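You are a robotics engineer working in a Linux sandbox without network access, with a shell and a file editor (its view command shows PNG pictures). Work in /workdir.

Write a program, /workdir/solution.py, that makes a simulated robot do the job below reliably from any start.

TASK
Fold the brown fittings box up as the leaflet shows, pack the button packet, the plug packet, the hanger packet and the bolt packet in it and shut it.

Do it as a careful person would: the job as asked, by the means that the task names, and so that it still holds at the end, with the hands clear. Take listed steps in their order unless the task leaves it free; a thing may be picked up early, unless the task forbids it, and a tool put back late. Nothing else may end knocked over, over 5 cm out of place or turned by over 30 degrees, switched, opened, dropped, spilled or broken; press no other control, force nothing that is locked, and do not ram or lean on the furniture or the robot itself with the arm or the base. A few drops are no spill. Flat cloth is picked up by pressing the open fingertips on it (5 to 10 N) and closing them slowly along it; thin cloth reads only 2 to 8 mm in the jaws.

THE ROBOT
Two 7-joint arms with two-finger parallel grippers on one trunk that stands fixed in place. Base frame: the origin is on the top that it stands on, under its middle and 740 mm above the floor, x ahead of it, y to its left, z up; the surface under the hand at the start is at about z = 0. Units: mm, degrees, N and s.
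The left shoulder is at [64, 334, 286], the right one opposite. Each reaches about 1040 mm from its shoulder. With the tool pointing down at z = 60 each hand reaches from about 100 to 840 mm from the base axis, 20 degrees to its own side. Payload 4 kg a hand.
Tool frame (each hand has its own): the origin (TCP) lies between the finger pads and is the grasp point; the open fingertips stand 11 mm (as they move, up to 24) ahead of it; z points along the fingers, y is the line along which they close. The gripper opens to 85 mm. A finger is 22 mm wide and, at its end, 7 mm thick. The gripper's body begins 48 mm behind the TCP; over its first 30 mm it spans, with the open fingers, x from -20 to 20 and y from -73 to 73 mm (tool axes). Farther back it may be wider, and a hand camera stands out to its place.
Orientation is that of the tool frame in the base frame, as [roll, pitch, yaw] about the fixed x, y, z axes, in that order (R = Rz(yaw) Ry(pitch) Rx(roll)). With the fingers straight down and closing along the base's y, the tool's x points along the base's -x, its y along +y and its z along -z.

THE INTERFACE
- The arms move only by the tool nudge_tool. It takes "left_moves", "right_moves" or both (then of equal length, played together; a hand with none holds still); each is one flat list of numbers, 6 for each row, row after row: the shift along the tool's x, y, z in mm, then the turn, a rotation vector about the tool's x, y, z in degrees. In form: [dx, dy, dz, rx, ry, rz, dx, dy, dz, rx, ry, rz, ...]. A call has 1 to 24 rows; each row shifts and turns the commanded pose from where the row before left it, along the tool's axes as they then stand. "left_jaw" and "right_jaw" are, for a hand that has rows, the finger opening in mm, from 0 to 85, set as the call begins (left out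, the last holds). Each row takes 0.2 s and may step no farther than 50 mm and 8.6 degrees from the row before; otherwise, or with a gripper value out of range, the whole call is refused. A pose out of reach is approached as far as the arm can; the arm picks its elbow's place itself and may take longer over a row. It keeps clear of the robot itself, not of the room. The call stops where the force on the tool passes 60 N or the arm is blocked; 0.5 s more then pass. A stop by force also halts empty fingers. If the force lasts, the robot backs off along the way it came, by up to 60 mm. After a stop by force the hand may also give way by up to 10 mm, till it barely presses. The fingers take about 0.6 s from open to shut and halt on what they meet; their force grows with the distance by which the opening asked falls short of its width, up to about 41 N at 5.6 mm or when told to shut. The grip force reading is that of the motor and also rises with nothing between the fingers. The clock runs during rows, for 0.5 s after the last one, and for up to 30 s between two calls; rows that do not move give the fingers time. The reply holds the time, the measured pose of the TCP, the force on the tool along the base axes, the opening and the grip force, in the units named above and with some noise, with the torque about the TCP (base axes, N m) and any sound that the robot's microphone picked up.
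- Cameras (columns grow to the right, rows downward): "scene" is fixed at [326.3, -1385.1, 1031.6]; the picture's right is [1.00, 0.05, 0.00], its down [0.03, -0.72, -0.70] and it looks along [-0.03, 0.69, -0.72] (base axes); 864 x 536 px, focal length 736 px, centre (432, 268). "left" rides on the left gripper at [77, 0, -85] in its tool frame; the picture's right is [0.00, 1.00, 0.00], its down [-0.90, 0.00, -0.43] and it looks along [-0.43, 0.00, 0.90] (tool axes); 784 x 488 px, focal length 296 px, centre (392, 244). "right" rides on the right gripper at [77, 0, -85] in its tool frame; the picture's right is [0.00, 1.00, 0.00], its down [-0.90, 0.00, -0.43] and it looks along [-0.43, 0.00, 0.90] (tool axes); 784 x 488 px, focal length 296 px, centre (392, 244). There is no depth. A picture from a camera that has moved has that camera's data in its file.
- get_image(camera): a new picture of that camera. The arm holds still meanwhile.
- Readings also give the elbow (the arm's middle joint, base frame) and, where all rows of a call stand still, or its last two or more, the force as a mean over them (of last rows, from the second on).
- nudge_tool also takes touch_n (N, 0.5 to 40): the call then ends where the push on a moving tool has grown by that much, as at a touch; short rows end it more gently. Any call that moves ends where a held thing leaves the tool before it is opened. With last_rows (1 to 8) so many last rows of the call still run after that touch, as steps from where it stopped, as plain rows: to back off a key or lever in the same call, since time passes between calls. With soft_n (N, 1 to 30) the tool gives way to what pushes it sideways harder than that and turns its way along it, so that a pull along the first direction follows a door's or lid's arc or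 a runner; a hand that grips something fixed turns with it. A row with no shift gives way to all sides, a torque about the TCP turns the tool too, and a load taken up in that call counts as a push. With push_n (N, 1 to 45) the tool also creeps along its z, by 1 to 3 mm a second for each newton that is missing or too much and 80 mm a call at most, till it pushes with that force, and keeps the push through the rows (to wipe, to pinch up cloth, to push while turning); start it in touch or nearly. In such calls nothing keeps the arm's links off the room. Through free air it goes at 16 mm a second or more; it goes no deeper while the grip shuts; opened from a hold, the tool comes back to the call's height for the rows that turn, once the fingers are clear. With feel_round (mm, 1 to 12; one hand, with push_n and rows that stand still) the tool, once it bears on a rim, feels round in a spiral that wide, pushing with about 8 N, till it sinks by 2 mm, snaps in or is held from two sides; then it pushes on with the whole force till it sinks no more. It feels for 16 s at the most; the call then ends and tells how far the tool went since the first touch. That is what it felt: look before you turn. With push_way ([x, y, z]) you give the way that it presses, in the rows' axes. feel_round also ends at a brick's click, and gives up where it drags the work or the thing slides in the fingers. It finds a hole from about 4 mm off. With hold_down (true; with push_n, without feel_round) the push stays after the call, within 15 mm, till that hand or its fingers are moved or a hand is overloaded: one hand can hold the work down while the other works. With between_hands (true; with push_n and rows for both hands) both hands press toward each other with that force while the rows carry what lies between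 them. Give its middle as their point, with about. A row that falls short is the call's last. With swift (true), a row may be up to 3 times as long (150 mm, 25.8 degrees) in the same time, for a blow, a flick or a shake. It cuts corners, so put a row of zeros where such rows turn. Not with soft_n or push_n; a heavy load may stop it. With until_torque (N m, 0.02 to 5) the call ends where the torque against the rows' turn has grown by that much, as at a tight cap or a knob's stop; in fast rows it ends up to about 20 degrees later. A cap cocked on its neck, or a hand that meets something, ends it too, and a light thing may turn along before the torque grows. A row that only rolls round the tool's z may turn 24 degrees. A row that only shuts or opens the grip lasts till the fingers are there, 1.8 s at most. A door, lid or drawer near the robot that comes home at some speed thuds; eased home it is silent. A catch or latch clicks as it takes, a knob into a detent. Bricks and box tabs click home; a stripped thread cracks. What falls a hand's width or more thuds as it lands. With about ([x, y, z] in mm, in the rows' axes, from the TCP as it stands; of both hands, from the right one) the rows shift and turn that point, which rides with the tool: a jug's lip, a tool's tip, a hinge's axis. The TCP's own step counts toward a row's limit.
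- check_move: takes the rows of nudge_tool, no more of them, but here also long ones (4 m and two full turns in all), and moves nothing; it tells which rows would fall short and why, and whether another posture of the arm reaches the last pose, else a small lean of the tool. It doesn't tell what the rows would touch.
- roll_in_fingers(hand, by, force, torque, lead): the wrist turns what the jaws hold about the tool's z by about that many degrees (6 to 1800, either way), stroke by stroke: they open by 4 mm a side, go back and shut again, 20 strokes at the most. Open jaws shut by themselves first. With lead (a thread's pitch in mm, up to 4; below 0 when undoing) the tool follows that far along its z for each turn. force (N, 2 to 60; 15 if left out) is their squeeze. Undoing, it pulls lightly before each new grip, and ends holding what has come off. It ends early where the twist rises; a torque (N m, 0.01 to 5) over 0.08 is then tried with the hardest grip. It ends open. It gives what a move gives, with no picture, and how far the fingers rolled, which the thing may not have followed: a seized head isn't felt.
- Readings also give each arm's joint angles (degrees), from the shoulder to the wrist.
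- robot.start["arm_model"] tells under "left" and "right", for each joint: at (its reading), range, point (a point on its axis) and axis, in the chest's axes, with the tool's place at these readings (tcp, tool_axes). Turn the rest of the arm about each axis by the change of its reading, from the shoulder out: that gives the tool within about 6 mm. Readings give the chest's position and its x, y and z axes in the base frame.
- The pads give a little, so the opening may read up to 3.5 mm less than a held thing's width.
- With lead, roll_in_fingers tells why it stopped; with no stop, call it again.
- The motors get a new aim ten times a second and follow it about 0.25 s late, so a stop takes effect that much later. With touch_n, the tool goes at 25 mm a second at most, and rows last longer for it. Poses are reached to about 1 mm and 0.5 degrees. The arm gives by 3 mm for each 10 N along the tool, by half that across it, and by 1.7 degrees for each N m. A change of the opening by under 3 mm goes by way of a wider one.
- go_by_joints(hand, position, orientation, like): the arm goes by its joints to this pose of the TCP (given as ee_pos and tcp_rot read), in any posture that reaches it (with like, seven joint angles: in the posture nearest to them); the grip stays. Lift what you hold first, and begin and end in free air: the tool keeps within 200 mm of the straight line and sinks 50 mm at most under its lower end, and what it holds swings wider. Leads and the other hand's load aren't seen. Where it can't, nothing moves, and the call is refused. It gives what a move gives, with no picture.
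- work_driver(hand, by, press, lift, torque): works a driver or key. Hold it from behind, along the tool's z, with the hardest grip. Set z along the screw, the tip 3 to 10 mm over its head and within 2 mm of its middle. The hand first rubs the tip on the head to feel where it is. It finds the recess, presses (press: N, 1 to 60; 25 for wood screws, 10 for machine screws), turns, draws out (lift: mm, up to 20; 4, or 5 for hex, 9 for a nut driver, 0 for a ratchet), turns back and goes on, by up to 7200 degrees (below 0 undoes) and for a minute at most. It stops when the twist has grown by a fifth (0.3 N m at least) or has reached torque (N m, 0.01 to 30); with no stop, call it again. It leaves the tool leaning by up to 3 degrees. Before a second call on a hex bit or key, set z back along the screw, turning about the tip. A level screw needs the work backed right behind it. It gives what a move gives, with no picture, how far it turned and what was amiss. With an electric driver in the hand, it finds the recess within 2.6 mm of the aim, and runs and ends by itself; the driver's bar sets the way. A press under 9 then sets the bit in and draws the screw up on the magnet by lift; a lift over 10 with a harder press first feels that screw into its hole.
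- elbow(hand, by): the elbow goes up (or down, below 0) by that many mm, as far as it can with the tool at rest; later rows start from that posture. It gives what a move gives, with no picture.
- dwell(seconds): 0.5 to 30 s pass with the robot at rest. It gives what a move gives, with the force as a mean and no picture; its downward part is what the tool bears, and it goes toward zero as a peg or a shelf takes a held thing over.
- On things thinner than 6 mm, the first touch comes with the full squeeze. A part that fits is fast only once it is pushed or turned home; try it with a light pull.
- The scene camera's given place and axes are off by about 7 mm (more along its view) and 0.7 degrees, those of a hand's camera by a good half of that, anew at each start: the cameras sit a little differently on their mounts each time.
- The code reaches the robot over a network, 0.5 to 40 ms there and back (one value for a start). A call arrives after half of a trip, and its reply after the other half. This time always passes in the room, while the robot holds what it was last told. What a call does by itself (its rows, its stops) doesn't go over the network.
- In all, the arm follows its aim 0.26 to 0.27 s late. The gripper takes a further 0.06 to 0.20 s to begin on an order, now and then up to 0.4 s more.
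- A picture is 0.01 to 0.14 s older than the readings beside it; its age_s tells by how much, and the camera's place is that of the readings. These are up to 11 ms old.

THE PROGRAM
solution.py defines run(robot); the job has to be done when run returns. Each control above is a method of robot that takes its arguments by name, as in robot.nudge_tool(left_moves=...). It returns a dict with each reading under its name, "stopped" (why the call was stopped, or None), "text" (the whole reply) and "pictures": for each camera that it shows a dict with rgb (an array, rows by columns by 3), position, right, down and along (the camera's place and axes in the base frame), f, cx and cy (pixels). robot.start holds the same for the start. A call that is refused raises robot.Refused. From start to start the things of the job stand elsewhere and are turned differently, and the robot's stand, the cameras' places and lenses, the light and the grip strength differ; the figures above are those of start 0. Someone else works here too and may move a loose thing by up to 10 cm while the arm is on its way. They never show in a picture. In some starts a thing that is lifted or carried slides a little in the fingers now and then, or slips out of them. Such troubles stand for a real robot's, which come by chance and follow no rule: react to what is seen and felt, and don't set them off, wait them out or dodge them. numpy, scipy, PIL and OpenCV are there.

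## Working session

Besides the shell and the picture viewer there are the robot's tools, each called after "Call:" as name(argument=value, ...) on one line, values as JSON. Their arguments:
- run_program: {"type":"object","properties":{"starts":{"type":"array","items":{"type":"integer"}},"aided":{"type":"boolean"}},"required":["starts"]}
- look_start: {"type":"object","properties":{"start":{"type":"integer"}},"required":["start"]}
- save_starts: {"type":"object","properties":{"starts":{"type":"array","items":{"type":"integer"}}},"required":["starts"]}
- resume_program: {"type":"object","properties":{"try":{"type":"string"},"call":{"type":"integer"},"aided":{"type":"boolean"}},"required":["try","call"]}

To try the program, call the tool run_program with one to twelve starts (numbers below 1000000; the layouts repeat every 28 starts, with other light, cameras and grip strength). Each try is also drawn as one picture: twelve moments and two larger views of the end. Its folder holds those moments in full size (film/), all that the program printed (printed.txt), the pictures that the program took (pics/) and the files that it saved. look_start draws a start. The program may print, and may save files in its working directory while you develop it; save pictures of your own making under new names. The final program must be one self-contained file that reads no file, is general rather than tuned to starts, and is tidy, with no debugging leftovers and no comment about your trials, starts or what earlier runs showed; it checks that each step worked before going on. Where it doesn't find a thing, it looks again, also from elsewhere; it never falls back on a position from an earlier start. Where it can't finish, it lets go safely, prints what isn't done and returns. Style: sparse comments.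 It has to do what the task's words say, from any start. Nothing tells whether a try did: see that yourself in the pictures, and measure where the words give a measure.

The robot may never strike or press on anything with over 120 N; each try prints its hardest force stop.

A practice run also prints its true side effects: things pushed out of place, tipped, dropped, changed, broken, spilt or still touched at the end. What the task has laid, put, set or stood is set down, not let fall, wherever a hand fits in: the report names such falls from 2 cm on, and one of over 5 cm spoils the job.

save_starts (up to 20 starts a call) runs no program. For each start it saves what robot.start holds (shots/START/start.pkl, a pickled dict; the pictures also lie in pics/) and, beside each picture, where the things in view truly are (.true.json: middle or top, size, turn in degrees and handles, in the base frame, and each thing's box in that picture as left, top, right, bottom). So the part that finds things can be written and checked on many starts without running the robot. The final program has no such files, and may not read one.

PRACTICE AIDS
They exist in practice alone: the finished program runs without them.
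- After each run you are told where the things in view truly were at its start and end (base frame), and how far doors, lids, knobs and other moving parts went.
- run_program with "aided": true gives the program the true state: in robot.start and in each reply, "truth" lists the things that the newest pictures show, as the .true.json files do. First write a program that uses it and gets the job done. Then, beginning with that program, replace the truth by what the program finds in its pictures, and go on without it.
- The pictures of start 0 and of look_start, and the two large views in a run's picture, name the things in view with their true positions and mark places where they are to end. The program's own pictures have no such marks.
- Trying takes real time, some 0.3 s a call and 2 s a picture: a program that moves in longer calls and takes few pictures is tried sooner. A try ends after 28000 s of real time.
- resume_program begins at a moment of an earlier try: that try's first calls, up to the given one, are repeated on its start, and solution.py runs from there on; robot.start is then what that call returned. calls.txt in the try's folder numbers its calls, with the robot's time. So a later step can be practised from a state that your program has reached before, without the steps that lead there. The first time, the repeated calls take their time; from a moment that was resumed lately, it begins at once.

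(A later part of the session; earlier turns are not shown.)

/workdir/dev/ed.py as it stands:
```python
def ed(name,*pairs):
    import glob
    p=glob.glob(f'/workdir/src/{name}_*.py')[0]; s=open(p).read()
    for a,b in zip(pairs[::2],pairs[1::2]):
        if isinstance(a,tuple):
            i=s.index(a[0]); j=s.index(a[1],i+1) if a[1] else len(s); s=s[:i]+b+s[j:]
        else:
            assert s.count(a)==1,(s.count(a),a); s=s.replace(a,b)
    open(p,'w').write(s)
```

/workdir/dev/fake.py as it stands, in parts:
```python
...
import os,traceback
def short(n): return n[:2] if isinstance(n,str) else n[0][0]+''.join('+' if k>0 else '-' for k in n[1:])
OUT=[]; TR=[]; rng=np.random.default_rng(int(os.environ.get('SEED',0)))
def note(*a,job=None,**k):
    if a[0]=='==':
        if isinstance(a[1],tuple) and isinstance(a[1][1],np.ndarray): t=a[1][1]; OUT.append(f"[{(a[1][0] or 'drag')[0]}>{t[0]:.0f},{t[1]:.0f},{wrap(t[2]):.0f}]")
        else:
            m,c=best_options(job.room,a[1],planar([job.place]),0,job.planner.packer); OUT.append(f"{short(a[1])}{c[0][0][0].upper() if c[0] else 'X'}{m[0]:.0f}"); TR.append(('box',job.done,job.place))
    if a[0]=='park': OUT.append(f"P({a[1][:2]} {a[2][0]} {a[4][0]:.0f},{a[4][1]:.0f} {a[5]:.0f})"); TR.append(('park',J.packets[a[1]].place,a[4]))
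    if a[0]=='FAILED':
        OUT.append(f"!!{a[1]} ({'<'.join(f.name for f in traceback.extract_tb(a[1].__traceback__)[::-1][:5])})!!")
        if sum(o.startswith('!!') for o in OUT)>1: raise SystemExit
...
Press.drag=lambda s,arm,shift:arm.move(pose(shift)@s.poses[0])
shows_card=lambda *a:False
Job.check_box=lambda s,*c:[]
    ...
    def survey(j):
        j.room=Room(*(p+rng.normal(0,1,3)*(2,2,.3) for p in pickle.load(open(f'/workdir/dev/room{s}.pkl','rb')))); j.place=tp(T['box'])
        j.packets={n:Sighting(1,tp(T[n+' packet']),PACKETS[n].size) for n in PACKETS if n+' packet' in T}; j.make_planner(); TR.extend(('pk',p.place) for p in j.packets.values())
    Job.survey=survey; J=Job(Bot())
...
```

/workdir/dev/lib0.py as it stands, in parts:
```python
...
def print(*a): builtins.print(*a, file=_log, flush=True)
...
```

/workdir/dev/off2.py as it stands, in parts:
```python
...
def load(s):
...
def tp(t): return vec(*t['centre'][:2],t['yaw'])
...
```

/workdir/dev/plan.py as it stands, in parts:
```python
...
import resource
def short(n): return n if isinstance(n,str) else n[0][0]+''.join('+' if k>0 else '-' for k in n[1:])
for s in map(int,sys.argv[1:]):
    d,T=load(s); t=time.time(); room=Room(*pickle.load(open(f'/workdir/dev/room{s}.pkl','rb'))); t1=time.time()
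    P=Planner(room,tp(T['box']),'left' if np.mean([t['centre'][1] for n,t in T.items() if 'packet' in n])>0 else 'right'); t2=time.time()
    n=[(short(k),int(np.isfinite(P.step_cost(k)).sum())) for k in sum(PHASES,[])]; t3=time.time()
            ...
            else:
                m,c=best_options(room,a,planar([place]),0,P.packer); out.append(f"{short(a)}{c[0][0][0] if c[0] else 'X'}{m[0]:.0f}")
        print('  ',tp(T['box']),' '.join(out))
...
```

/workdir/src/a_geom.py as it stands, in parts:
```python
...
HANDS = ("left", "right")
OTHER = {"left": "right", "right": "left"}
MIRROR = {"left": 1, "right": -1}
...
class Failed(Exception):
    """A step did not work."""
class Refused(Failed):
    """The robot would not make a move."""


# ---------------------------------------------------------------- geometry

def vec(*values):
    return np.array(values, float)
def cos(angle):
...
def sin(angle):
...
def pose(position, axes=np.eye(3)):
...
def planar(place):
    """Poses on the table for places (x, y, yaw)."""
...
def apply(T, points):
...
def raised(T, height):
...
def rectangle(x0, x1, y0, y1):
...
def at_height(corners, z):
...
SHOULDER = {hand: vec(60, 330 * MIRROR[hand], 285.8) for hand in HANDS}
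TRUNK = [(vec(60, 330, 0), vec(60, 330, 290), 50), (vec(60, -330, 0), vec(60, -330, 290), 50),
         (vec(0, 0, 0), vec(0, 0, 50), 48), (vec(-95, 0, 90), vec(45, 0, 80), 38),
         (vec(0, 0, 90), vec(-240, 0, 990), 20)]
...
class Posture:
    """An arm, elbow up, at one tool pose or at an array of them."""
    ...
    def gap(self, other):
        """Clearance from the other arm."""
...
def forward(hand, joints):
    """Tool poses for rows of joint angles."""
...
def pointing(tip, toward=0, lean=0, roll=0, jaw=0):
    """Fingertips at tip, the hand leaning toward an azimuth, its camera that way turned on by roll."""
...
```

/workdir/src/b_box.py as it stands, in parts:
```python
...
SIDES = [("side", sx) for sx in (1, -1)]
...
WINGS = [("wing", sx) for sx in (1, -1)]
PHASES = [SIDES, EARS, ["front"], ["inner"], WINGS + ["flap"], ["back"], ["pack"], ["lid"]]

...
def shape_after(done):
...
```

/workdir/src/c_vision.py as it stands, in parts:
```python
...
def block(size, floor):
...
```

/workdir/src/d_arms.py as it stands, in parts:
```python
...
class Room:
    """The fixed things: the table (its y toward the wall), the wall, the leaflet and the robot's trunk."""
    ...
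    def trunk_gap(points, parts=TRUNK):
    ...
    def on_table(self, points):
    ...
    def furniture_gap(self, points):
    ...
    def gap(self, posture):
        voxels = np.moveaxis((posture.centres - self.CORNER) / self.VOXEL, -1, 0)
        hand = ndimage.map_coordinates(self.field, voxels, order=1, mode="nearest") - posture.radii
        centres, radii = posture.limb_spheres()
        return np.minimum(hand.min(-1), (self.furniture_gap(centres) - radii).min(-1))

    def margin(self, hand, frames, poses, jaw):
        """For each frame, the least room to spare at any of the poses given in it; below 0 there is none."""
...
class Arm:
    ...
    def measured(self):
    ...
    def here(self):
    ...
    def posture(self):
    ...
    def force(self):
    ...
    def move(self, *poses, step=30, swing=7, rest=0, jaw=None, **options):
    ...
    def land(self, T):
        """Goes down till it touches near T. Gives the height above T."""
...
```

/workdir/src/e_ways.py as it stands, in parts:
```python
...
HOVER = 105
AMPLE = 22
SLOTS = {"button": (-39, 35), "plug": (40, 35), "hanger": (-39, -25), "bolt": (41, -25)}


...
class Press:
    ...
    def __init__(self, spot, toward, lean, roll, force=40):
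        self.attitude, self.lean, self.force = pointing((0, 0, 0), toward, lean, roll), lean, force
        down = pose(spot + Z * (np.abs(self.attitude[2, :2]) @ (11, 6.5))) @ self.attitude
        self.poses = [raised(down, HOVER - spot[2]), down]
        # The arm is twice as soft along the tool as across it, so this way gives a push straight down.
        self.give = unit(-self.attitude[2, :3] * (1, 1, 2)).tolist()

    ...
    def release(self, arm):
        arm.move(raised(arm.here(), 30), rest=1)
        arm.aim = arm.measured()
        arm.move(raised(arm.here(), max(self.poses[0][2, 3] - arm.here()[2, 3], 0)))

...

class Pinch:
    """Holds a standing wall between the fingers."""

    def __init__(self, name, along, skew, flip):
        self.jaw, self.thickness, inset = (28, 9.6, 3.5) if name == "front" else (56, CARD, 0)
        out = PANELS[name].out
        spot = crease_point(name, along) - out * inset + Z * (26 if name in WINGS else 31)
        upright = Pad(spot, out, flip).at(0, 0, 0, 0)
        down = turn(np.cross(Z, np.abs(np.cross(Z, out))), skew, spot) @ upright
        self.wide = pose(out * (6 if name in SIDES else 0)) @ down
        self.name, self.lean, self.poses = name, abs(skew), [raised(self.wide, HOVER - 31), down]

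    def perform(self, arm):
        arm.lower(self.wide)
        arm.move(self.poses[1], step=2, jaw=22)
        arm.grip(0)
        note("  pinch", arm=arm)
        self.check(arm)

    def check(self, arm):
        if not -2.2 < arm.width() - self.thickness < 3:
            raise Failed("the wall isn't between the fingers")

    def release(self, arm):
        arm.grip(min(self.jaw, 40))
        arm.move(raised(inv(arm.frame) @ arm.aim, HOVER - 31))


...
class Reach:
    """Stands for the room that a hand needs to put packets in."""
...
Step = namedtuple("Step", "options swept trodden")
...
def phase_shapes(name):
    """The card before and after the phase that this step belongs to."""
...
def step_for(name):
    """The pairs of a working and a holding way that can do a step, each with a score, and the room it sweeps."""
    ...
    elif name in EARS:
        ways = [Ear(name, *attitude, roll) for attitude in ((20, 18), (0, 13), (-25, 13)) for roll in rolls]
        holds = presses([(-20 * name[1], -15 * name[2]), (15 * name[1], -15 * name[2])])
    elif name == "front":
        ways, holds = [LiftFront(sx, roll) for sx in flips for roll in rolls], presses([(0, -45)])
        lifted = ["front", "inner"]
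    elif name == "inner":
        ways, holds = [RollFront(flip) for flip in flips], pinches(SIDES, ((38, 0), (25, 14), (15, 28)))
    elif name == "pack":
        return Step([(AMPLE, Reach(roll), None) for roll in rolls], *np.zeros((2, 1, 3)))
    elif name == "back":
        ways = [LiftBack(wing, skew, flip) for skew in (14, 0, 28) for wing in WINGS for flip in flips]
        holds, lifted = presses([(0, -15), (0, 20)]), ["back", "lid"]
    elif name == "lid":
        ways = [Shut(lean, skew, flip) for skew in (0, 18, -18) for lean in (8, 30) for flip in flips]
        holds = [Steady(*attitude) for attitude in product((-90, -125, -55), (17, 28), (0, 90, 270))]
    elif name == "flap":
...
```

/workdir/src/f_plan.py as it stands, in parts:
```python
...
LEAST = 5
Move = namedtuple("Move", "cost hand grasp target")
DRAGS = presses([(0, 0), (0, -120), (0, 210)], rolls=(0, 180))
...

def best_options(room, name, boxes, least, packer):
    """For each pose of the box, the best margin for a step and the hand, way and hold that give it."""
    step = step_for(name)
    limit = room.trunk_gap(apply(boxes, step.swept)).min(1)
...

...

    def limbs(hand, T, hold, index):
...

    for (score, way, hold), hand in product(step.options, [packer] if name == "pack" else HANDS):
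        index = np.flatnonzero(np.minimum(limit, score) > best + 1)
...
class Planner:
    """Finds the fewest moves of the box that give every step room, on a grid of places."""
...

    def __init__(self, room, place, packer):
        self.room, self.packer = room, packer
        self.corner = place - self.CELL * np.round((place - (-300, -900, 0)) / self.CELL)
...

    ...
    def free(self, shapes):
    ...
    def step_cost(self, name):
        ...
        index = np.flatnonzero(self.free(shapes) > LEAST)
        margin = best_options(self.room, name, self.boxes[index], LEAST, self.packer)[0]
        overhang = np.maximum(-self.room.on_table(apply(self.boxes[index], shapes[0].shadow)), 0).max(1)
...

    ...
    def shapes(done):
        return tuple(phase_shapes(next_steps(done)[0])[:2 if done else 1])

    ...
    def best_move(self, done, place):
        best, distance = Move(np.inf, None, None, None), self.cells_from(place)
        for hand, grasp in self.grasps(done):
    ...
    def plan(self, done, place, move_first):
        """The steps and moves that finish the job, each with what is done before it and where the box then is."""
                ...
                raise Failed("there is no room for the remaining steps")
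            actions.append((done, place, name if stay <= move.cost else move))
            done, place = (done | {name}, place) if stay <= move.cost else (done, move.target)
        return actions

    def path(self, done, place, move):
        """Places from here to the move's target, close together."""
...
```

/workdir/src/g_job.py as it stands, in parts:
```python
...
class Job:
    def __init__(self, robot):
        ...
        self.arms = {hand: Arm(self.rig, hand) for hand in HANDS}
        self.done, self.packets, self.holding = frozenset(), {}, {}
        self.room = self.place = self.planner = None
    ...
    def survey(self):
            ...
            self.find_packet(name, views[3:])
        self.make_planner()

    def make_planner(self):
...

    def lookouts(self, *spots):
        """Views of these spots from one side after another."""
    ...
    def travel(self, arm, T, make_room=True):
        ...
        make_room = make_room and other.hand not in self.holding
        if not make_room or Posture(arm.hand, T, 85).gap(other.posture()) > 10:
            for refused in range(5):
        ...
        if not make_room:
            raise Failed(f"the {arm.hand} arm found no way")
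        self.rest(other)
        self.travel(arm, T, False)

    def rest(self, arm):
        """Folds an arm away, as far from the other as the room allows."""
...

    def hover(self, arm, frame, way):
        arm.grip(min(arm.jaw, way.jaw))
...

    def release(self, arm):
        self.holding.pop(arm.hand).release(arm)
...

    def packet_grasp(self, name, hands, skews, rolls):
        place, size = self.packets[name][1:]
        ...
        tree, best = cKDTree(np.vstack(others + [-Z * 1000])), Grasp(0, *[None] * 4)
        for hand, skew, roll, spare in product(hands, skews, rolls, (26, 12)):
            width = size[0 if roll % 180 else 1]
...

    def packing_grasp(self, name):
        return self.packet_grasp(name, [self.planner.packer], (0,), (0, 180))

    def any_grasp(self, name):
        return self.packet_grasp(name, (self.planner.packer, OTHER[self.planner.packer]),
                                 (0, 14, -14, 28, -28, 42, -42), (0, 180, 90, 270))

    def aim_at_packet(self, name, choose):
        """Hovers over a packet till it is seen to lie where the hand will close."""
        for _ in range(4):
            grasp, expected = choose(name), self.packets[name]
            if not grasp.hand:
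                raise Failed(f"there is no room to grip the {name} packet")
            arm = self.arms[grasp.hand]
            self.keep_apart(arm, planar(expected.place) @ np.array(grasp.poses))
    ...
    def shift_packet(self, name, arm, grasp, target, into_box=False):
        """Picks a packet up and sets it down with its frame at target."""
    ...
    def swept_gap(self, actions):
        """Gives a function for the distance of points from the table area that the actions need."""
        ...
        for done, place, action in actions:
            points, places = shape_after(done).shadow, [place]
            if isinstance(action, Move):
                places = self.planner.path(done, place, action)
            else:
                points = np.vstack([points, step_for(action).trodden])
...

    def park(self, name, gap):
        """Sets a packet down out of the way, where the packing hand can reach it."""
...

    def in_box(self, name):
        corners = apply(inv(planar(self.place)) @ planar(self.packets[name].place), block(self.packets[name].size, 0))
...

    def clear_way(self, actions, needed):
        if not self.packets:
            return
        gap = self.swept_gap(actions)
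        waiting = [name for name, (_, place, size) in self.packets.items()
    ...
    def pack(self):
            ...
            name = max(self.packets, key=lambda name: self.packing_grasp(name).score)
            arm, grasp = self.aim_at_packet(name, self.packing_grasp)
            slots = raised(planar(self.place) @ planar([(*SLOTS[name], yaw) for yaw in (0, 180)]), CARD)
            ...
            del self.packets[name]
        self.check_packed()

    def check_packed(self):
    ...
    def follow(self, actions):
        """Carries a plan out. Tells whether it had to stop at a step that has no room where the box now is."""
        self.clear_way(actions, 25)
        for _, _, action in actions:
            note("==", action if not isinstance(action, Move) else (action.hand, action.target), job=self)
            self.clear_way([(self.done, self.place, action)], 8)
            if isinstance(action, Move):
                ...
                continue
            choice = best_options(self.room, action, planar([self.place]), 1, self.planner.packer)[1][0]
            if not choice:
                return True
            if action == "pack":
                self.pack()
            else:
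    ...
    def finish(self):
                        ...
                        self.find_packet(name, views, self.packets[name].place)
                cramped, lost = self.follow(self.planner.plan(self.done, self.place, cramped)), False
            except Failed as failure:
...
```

View /workdir/pics/v.png

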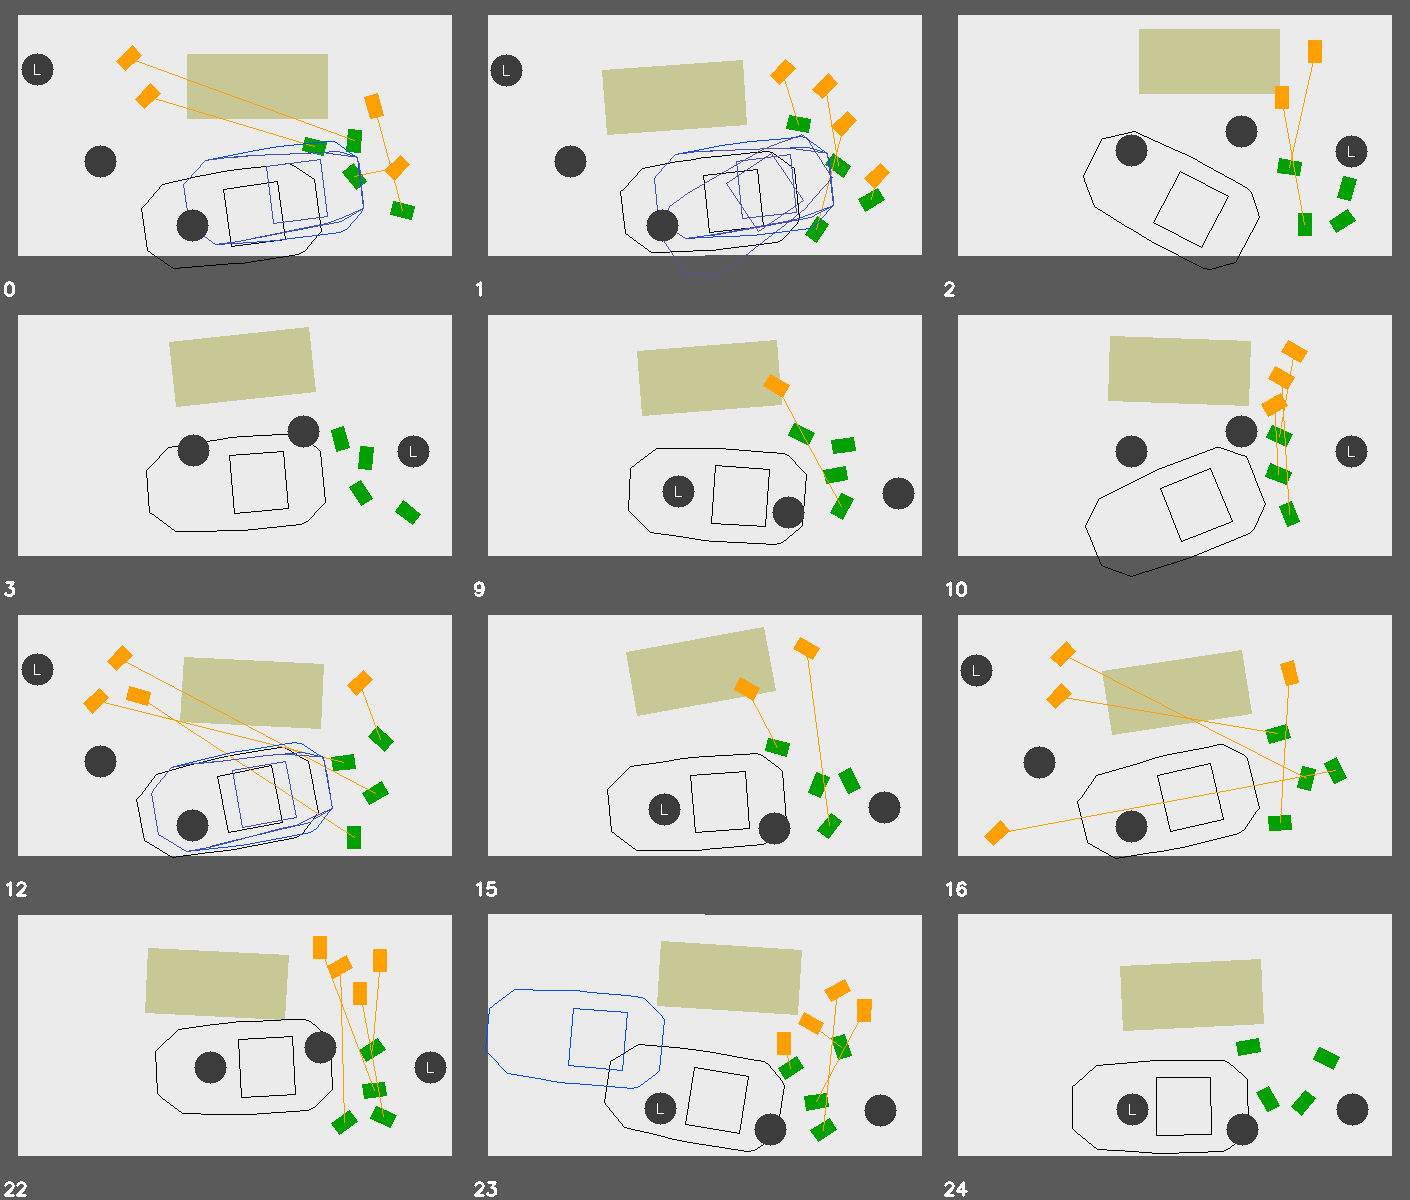

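```bash
cd /workdir && cat > /tmp/e.py <<'EOF'
exec(open('/workdir/dev/ed.py').read())
ed('b','["back"], ["pack"], ["lid"]]','["back"], PACKING, ["lid"]]','PHASES = [','PACKING = [("pack", hand) for hand in HANDS]\nPHASES = [')
ed('e','''    elif name == "pack":
        return Step([(AMPLE, Reach(roll), None) for roll in rolls], *np.zeros((2, 1, 3)))''',
'''    elif name in PACKING:
        around = at_height(rectangle(-125, 125, -120, 330), 0)
        return Step([(AMPLE, Reach(roll), None) for roll in rolls], np.zeros((1, 3)), around)''',
('        # The arm is twice as soft','    def release(self, arm):'),'''
    def bear(self, arm, force):
        """Lands and corrects the aim till the push is straight down."""
        arm.land(self.poses[1])
        for wanted in np.minimum((10, 22, 40, 40, 40), force):
            missing = Z * wanted - arm.force()
            if wanted == force and norm(missing * (2, 2, 1)) < 1.5 + force / 10:
                break
            arm.move(inv(arm.frame) @ arm.aim @ pose(-missing @ self.attitude[:3, :3] / STIFFNESS), step=3)
            note("  bear", arm=arm)

    def perform(self, arm):
        self.bear(arm, self.force)

''',
('        arm.move(raised(arm.here(), 30), rest=1)','\n\nclass Pinch'),'''        T = arm.here()
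        arm.move(T, raised(T, 10), raised(T, max(self.poses[0][2, 3] - T[2, 3], 30)))

    def drag(self, arm, shift):
        self.bear(arm, 8)
        arm.move(pose(shift) @ inv(arm.frame) @ arm.aim, step=6)
        note("  drag", arm=arm)
        self.release(arm)
''','AMPLE = 22\n','AMPLE = 22\nSTIFFNESS = vec(2.2, 2.2, 3.3)\n')
ed('f','def best_options(room, name, boxes, least, packer):','def best_options(room, name, boxes, least):',
'[packer] if name == "pack" else HANDS','name[1:] if name in PACKING else HANDS',
'''room, place, packer):
        self.room, self.packer = room, packer''','''room, place):
        self.room = room''','LEAST, self.packer)','LEAST)','[:2 if done else 1]','[:1 if done.isdisjoint(SIDES) else 2]')
ed('d','''        return np.minimum(hand.min(-1), (self.furniture_gap(centres) - radii).min(-1))''',
'''        limbs = np.minimum(self.furniture_gap(centres), self.trunk_gap(centres, TRUNK[-1:])) - radii
        return np.minimum(hand.min(-1), limbs.min(-1))''')
ed('g','self.done, self.packets, self.holding = frozenset(), {}, {}','self.done, self.packets, self.owners, self.holding = frozenset(), {}, {}, {}',
('        self.make_planner()','    def lookouts'),'''        self.planner = Planner(self.room, self.place)

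''',
'if not make_room or Posture(arm.hand, T, 85).gap(other.posture()) > 10:','if Posture(arm.hand, T, 85 * make_room).gap(other.posture()) > (10 if make_room else -5):',
'        self.rest(other)\n        self.travel(arm, T, False)','        self.rest(other, [arm.measured(), T])\n        self.travel(arm, T, False)',
('    def rest(self','    def hover('),'''    def rest(self, arm, poses):
        """Takes an arm as far as the room allows from the other's way through these poses."""
        hand, joints = arm.hand, Posture(OTHER[arm.hand], np.array(poses)).joints
        passing = forward(OTHER[hand], np.linspace(joints[:-1], joints[1:], 2 + 8 // len(poses)).reshape(-1, 7))
        rests = np.array([pointing(SHOULDER[hand] + vec(far * cos(a), far * sin(a), high), a)
                          for a in np.arange(-60, 161, 10) * MIRROR[hand] for far in (270, 370) for high in (120, -100)]
                         + [pointing(SHOULDER[hand] + vec(170 * cos(a), 170 * sin(a), 200), a)
                            for a in np.arange(-150, 1, 10) * MIRROR[hand]])
        apart = Posture(hand, rests[:, None], 85).gap(Posture(OTHER[hand], passing[None], 85)).min(1)
        scores = np.minimum(apart, 130) - 0.02 * norm(rests[:, :3, 3] - arm.measured()[:3, 3], axis=1)
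        scores[self.room.margin(hand, rests, [np.eye(4)], 85) < 12] = -np.inf
        for T in rests[np.argsort(-scores)[:6]]:
            with suppress(NoWay):
                return self.travel(arm, T, False)

    def keep_apart(self, arm, poses):
        other = self.arms[OTHER[arm.hand]]
        if Posture(arm.hand, np.array(poses), 85).gap(other.posture()).min() < 50:
            self.rest(other, [arm.measured(), *poses])

''','raise Failed(f"the {arm.hand} arm found no way")','raise NoWay(f"the {arm.hand} arm found no way")',
('    def packing_grasp','    def aim_at_packet'),'''    def packing_grasp(self, name):
        return self.packet_grasp(name, self.owners[name], (0,), (0, 180))

    def any_grasp(self, name, hand=None):
        return self.packet_grasp(name, hand or self.owners[name], (0, 14, -14, 28, -28, 42, -42), (0, 180, 90, 270))

    def share_out(self):
        """Decides which hand sees to which packet: all to one hand if it can."""
        ease = {hand: {name: min(self.any_grasp(name, hand).score, 10) for name in self.packets} for hand in HANDS}
        hands = sorted(HANDS, key=lambda hand: -sum(ease[hand].values()))
        self.owners = {name: max(hands, key=lambda hand: ease[hand][name]) for name in self.packets}
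        self.done = self.done.union(PACKING) - {("pack", hand) for hand in self.owners.values()}

''','def packet_grasp(self, name, hands, skews, rolls):','def packet_grasp(self, name, hand, skews, rolls):',
'for hand, skew, roll, spare in product(hands, skews, rolls, (26, 12)):','for skew, roll, spare in product(skews, rolls, (26, 12)):',
('    def park(self','    def in_box'),'''    def park(self, name, actions):
        """Sets a packet down out of the way of as many of the actions as can be."""
        arm, grasp = self.aim_at_packet(name, self.any_grasp)
        places = vec(*product(range(-400, 900, 20), range(-1000, 1001, 20), range(0, 360, 60)))
        places = places[(self.room.on_table(places) > 60) & (self.room.furniture_gap(places * (1, 1, 0)) > 60)]
        frames, upright = planar(places), [pointing(Z * z) for z in (6, HOVER)]
        apart = [norm((places - other.place)[:, :2], axis=1) - 75 for key, other in self.packets.items() if key != name]
        room = np.min([self.room.margin(arm.hand, frames, grasp.poses + upright, 85), *apart], 0)
        for count in range(len(actions), 0, -1):
            scores = np.minimum(room, self.swept_gap(actions[:count])(places) - 55)
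            if scores.max() > 12:
                break
        else:
            raise Failed(f"there is no free spot for the {name} packet")
        far = norm((places - self.packets[name].place)[:, :2], axis=1)
        best = np.where(scores > 12, np.minimum(scores, 35) - 0.04 * far, -np.inf).argmax()
        note("park", name, grasp.hand, grasp.score, places[best], scores[best], len(actions) - count)
        self.keep_apart(arm, frames[best] @ np.array(grasp.poses))
        self.shift_packet(name, arm, grasp, frames[best])

''',
('    def clear_way','            arm, grasp = self.aim_at_packet(name, self.packing_grasp)'),'''    def clear_way(self, actions):
        """Parks the packets which the first action comes near and which can't stay where they are."""
        first, later = self.swept_gap(actions[:1]), self.swept_gap(actions)
        waiting = []
        for name, (_, place, size) in self.packets.items():
            corners = apply(planar(place), block(size, 0))
            soon = first(corners).min() < 70 or actions[0][2] == ("pack", self.owners[name])
            if soon and (later(corners).min() < 18 or self.packing_grasp(name).score < 5):
                waiting.append(name)
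        while waiting:
            waiting.sort(key=lambda name: self.any_grasp(name).score)
            self.park(waiting.pop(), actions)

    def pack(self, hand):
        while names := [name for name in self.packets if self.owners[name] == hand]:
            name = max(names, key=lambda name: self.packing_grasp(name).score)
''','        self.check_packed()\n','        if not self.packets:\n            self.check_packed()\n',
'''        self.clear_way(actions, 25)
        for _, _, action in actions:''','''        for index, (_, _, action) in enumerate(actions):''',
'self.clear_way([(self.done, self.place, action)], 8)','self.clear_way([(self.done, self.place, action)] + actions[index + 1:])',
', 1, self.planner.packer)',', 1)','''action == "pack":
                self.pack()''','''action in PACKING:
                self.pack(action[1])''',
'                cramped, lost = self.follow(','                self.share_out()\n                cramped, lost = self.follow(',
'''            points, places = shape_after(done).shadow, [place]
            if isinstance(action, Move):
                places = self.planner.path(done, place, action)
''','''            points, places = shape_after(done).shadow, [place]
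            if isinstance(action, Move):
                places += list(action.path)
''')
ed('f','"cost hand grasp target")','"cost hand grasp target path", defaults=[None] * 4)','Move(np.inf, None, None, None)','Move(np.inf)',
('            actions.append((done, place, name if','        return actions'),'''            if stay <= move.cost:
                actions.append((done, place, name))
                done |= {name}
            else:
                actions.append((done, place, move._replace(path=self.path(done, place, move))))
                place = move.target
''')
ed('a','''    """The robot would not make a move."""
''','''    """The robot would not make a move."""


class NoWay(Failed):
    """No clear route leads to a pose."""
''')
s=open('dev/fake.py').read()
s=s.replace(',0,job.planner.packer)',',0)').replace('j.make_planner()','j.planner=Planner(j.room,j.place)').replace('shows_card=lambda','Pinch.check=lambda *a:None\n_p=print\ndef print(*a,**k): str(a[0]).startswith("Trying") or _p(*a,**k)\nshows_card=lambda').replace("def short(n): return n[:2] if","def short(n): return 'pa' if n in PACKING else n[:2] if").replace("{a[5]:.0f})","{a[5]:.0f}{'*'*a[6]})")
open('dev/fake.py','w').write(s)
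s=open('dev/plan.py').read()
s=s.replace(",'left' if np.mean([t['centre'][1] for n,t in T.items() if 'packet' in n])>0 else 'right')",")").replace(',0,P.packer)',',0)').replace("def short(n): return n if","def short(n): return 'pa' if n in PACKING else n if")
open('dev/plan.py','w').write(s)
EOF
python3 /tmp/e.py; python3 dev/plan.py 24; cat dev/feas.py | cut -c1-220;  ./fk 0 1 2 3 9 10 12 15 16 22 23 20
```

```text
24 places 33306 s+:755 s-:525 e+-:560 e--:738 e++:653 e-+:511 front:1011 inner:28 w+:637 w-:709 flap:450 back:2638 pa:6758 pa:731 lid:789
  FAIL there is no room for the remaining steps
   times [ 0.4  0.1 18.6  5.7  0. ] MB 197
exec(open('/workdir/dev/off2.py').read())
import os
exec(os.environ.get('PRE',''))
def short(n): return n if isinstance(n,str) else n[0][0]+''.join('+' if k>0 else '-' for k in n[1:])
def spans(v):
    v=np.unique(np.round(wrap(v))); 
    if not len(v): return '-'
    g=np.split(v,np.flatnonzero(np.diff(v)>11)+1); return ','.join(f'{a[0]:.0f}..{a[-1]:.0f}' for a in g)
for s in map(int,sys.argv[1:]):
    d,T=load(s); room=Room(*pickle.load(open(f'/workdir/dev/room{s}.pkl','rb'))); P=Planner(room,tp(T['box']),'left' if np.mean([t['centre'][1] for n,t in T.items() if 'packet' in n])>0 else 'right')
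    print(s,tp(T['box']),'table',room.table,'leaf',room.leaflet)
    print('   ',' | '.join(f"{short(k)} {np.isfinite(P.step_cost(k)).sum()}: {spans(P.places[np.isfinite(P.step_cost(k)),2])}" for k in SIDES+['inner','pack','lid']))
    print('    finite by phase',[int(np.isfinite(P.cost_to_finish(frozenset(sum(PHASES[:k],[])))).sum()) for k in range(8)],flush=True)
0 [ 217. -437.   53.] [d>357,-477,53] P(bo r 660,-580 41) P(pl r 700,-420 40) P(bu r 640,-680 27) s+R18 s-R21 e+-R19 e--R21 e++L15 [r>277,-357,-147] P(ha r 200,0 35) e-+R21 frL22 inL5 w+R18 w-R18 flR18 baR22 [r>417,-437,-177] paR22 liR22 | jumps 64 25s
1 [ 261. -428.   51.] [d>361,-468,51] P(bo r 660,-620 36) P(pl r 660,-500 35) P(bu r 660,-380 45) s+R18 s-R21 e+-R21 e--R21 [r>361,-428,71] e++L22 e-+R21 frR18 [r>301,-368,-139] P(ha r 640,-260 47) inL7 w+R18 w-R5 flR18 baR22 [r>421,-428,-179] paR22 liR22 | jumps 56 21s
2 [ 236. -152.  152.] s+L22 s-R8 e++L6 e--R22 [r>256,-292,162] e+-L21 e-+R22 frL22 inL20 w-R21 flR21 [r>296,68,172] P(pl l -20,-160 36) w+L22 baR22 paL18 P(bu l 60,-120 14) P(ha l 220,-340 16*) !!there is no free spot for the bolt packet (park<clear_way<follow<finish)!! paL18 !!there is no free spot for the bolt packet (park<clear_way<follow<finish)!! | jumps 52 34s
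3 [ 154. -134. -175.] [d>194,-14,-175] P(ha r -220,-560 37) P(bo r -120,-640 36) P(pl r 0,-680 35) s-R20 [l>214,-14,25] P(bu r 240,-760 35) s+R20 e+-L22 e--L21 !!the left arm found no way (travel<hover<approach<fold<follow)!! e--L17 !!the left arm found no way (travel<hover<approach<fold<follow)!! | jumps 40 39s
9 [ 48. 144.  -3.] !!there is no room for the remaining steps (plan<finish)!! !!there is no room for the remaining steps (plan<finish)!! | jumps 0 25s
10 [ 221. -134. -158.] s+L22 P(ha l -240,200 24) P(pl l -180,120 15) [l>201,-114,-8] !!there is no free spot for the bolt packet (park<clear_way<follow<finish)!! [l>201,-114,-8] !!there is no free spot for the bolt packet (park<clear_way<follow<finish)!! | jumps 15 33s
12 [ 239. -396.   56.] [d>279,-416,56] P(pl r 720,-380 26) s+L13 s-R16 e+-R17 e--R22 e++L22 [r>339,-456,-144] P(bo r 200,0 36) P(ha r 280,100 39) !!the right arm found no way (travel<travel<shift_packet<sp<park)!! [r>339,-456,-144] P(ha r 280,100 39) !!the right arm found no way (travel<travel<shift_packet<sp<park)!! | jumps 32 23s
15 [ 81. 162.   4.] [d>241,-58,4] P(bo l -20,-160 20) P(ha l 380,520 36) P(bu l 300,600 36) P(pl l 480,580 42) s+L22 s-L15 e+-R22 e--L22 !!the left arm found no way (travel<hover<approach<fold<follow)!! e--L22 !!the left arm found no way (travel<hover<approach<fold<follow)!! | jumps 36 34s
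16 [ 247. -395.   58.] [d>307,-415,58] P(bo r 700,-360 43) P(ha r 180,100 37) P(pl r 740,-260 20) s-R22 [r>347,-455,-112] P(bu r 740,-440 14) s+R21 e+-R21 e--L22 e++R21 e-+R13 frL22 [r>307,-355,-142] inL8 w+R18 w-R18 flR18 baR22 [r>427,-435,178] paR22 liR22 | jumps 72 26s
20 [ 138. -178.   31.] [d>278,-378,31] P(pl l -220,40 38) !!the left arm found no way (travel<travel<shift_packet<sp<park)!! [d>278,-378,31] P(pl l -220,40 38) !!the left arm found no way (travel<travel<shift_packet<sp<park)!! | jumps 13 28s
22 [  59. -159. -177.] [d>219,-99,-177] !!the right arm found no way (travel<travel<hover<aim_at_packet<park)!! [d>219,-99,-177] !!the right arm found no way (travel<travel<hover<aim_at_packet<park)!! | jumps 4 27s
23 [ 88. 160.  -9.] [d>268,520,-9] P(pl l 360,-220 36) P(ha l 240,-320 29) s+L21 [l>248,500,-39] s-L21 e++L21 e-+L21 [l>228,500,171] e+-L21 e--L21 frL18 [l>228,380,1] inR5 w+L18 w-L12 flL18 baL22 [r>228,0,1] paL22 liL22 | jumps 68 31s
```

View /workdir/pics/v.png

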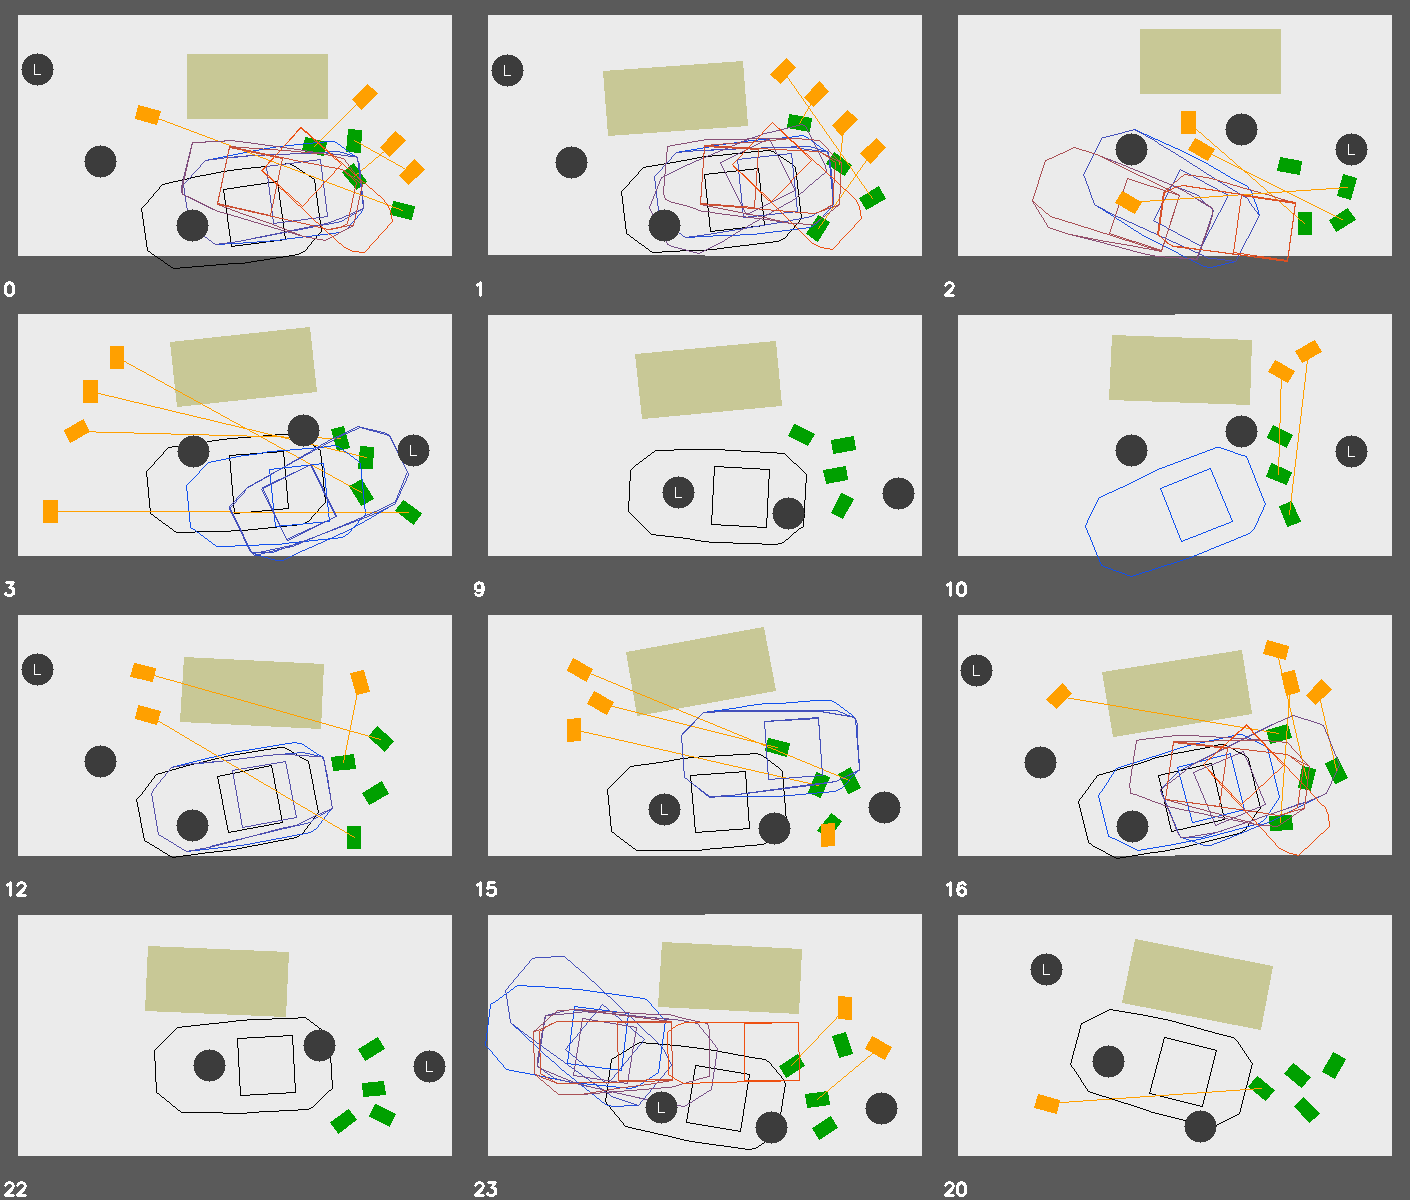

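```bash
cd /workdir && cat > dev/why.py <<'EOF'
exec(open('/workdir/dev/off2.py').read())
import os
exec(os.environ.get('PRE',''))
name=eval(sys.argv[1]); st=step_for(name)
ways=list({id(w):w for _,w,_ in st.options}.values()); holds=list({id(h):h for _,_,h in st.options}.values())
print(len(ways),len(holds),[(round(s),ways.index(w),getattr(h,'name',0),h.lean) for s,w,h in st.options][:30])
for s in map(int,sys.argv[2:]):
    d,T=load(s); room=Room(*pickle.load(open(f'/workdir/dev/room{s}.pkl','rb'))); P=Planner(room,tp(T['box']))
    i=np.flatnonzero(P.free(phase_shapes(name))>LEAST); B=P.boxes[i]; print(s,'free',len(i))
    for hand in HANDS:
        w=np.max([room.margin(hand,B,x.poses,x.jaw) for x in ways],0)>LEAST; h=np.max([room.margin(OTHER[hand],B,x.poses,x.jaw) for x in holds],0)>LEAST
        each=[int((np.max([room.margin(hand,B[h],x.poses[k:k+1],x.jaw) for x in ways],0)>LEAST).sum()) for k in range(len(ways[0].poses))]
        drop=[int((np.max([room.margin(hand,B[h],x.poses[:k]+x.poses[k+1:],x.jaw) for x in ways],0)>LEAST).sum()) for k in range(len(ways[0].poses))]
        print('  ',hand,'way',w.sum(),'hold',h.sum(),'both',(w&h).sum(),'each pose',each,'without',drop)
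    print('   final',np.isfinite(P.step_cost(name)).sum())
EOF
python3 dev/why.py "'inner'" 0 24 3
```

```text
2 10 [(22, 0, ('side', 1), 0), (22, 0, ('side', 1), 14), (22, 0, ('side', 1), 14), (22, 1, ('side', -1), 0), (22, 1, ('side', -1), 14), (22, 1, ('side', -1), 14), (20, 0, ('side', 1), 28), (20, 0, ('side', 1), 28), (20, 0, ('side', -1), 28), (20, 1, ('side', 1), 28), (20, 1, ('side', -1), 28), (20, 1, ('side', -1), 28), (10, 0, ('side', -1), 14), (10, 1, ('side', 1), 14)]
0 free 7001
   left way 15 hold 6526 both 14 each pose [611, 496, 468, 522, 468, 181, 311] without [14, 53, 14, 15, 20, 18, 14]
   right way 1342 hold 675 both 207 each pose [517, 431, 560, 508, 510, 371, 602] without [207, 226, 207, 212, 207, 387, 207]
   final 163
24 free 8356
   left way 1302 hold 1089 both 39 each pose [217, 111, 627, 167, 338, 792, 749] without [45, 96, 39, 43, 40, 85, 39]
   right way 13 hold 7498 both 2 each pose [701, 490, 876, 696, 773, 425, 946] without [2, 7, 2, 3, 2, 196, 2]
   final 28
3 free 12126
   left way 460 hold 11232 both 416 each pose [2834, 1131, 3095, 2733, 2868, 2546, 3462] without [416, 1255, 416, 432, 420, 636, 416]
   right way 1878 hold 3935 both 400 each pose [2423, 1048, 2956, 2300, 2602, 2571, 3468] without [400, 1267, 400, 413, 404, 824, 400]
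   final 385
```

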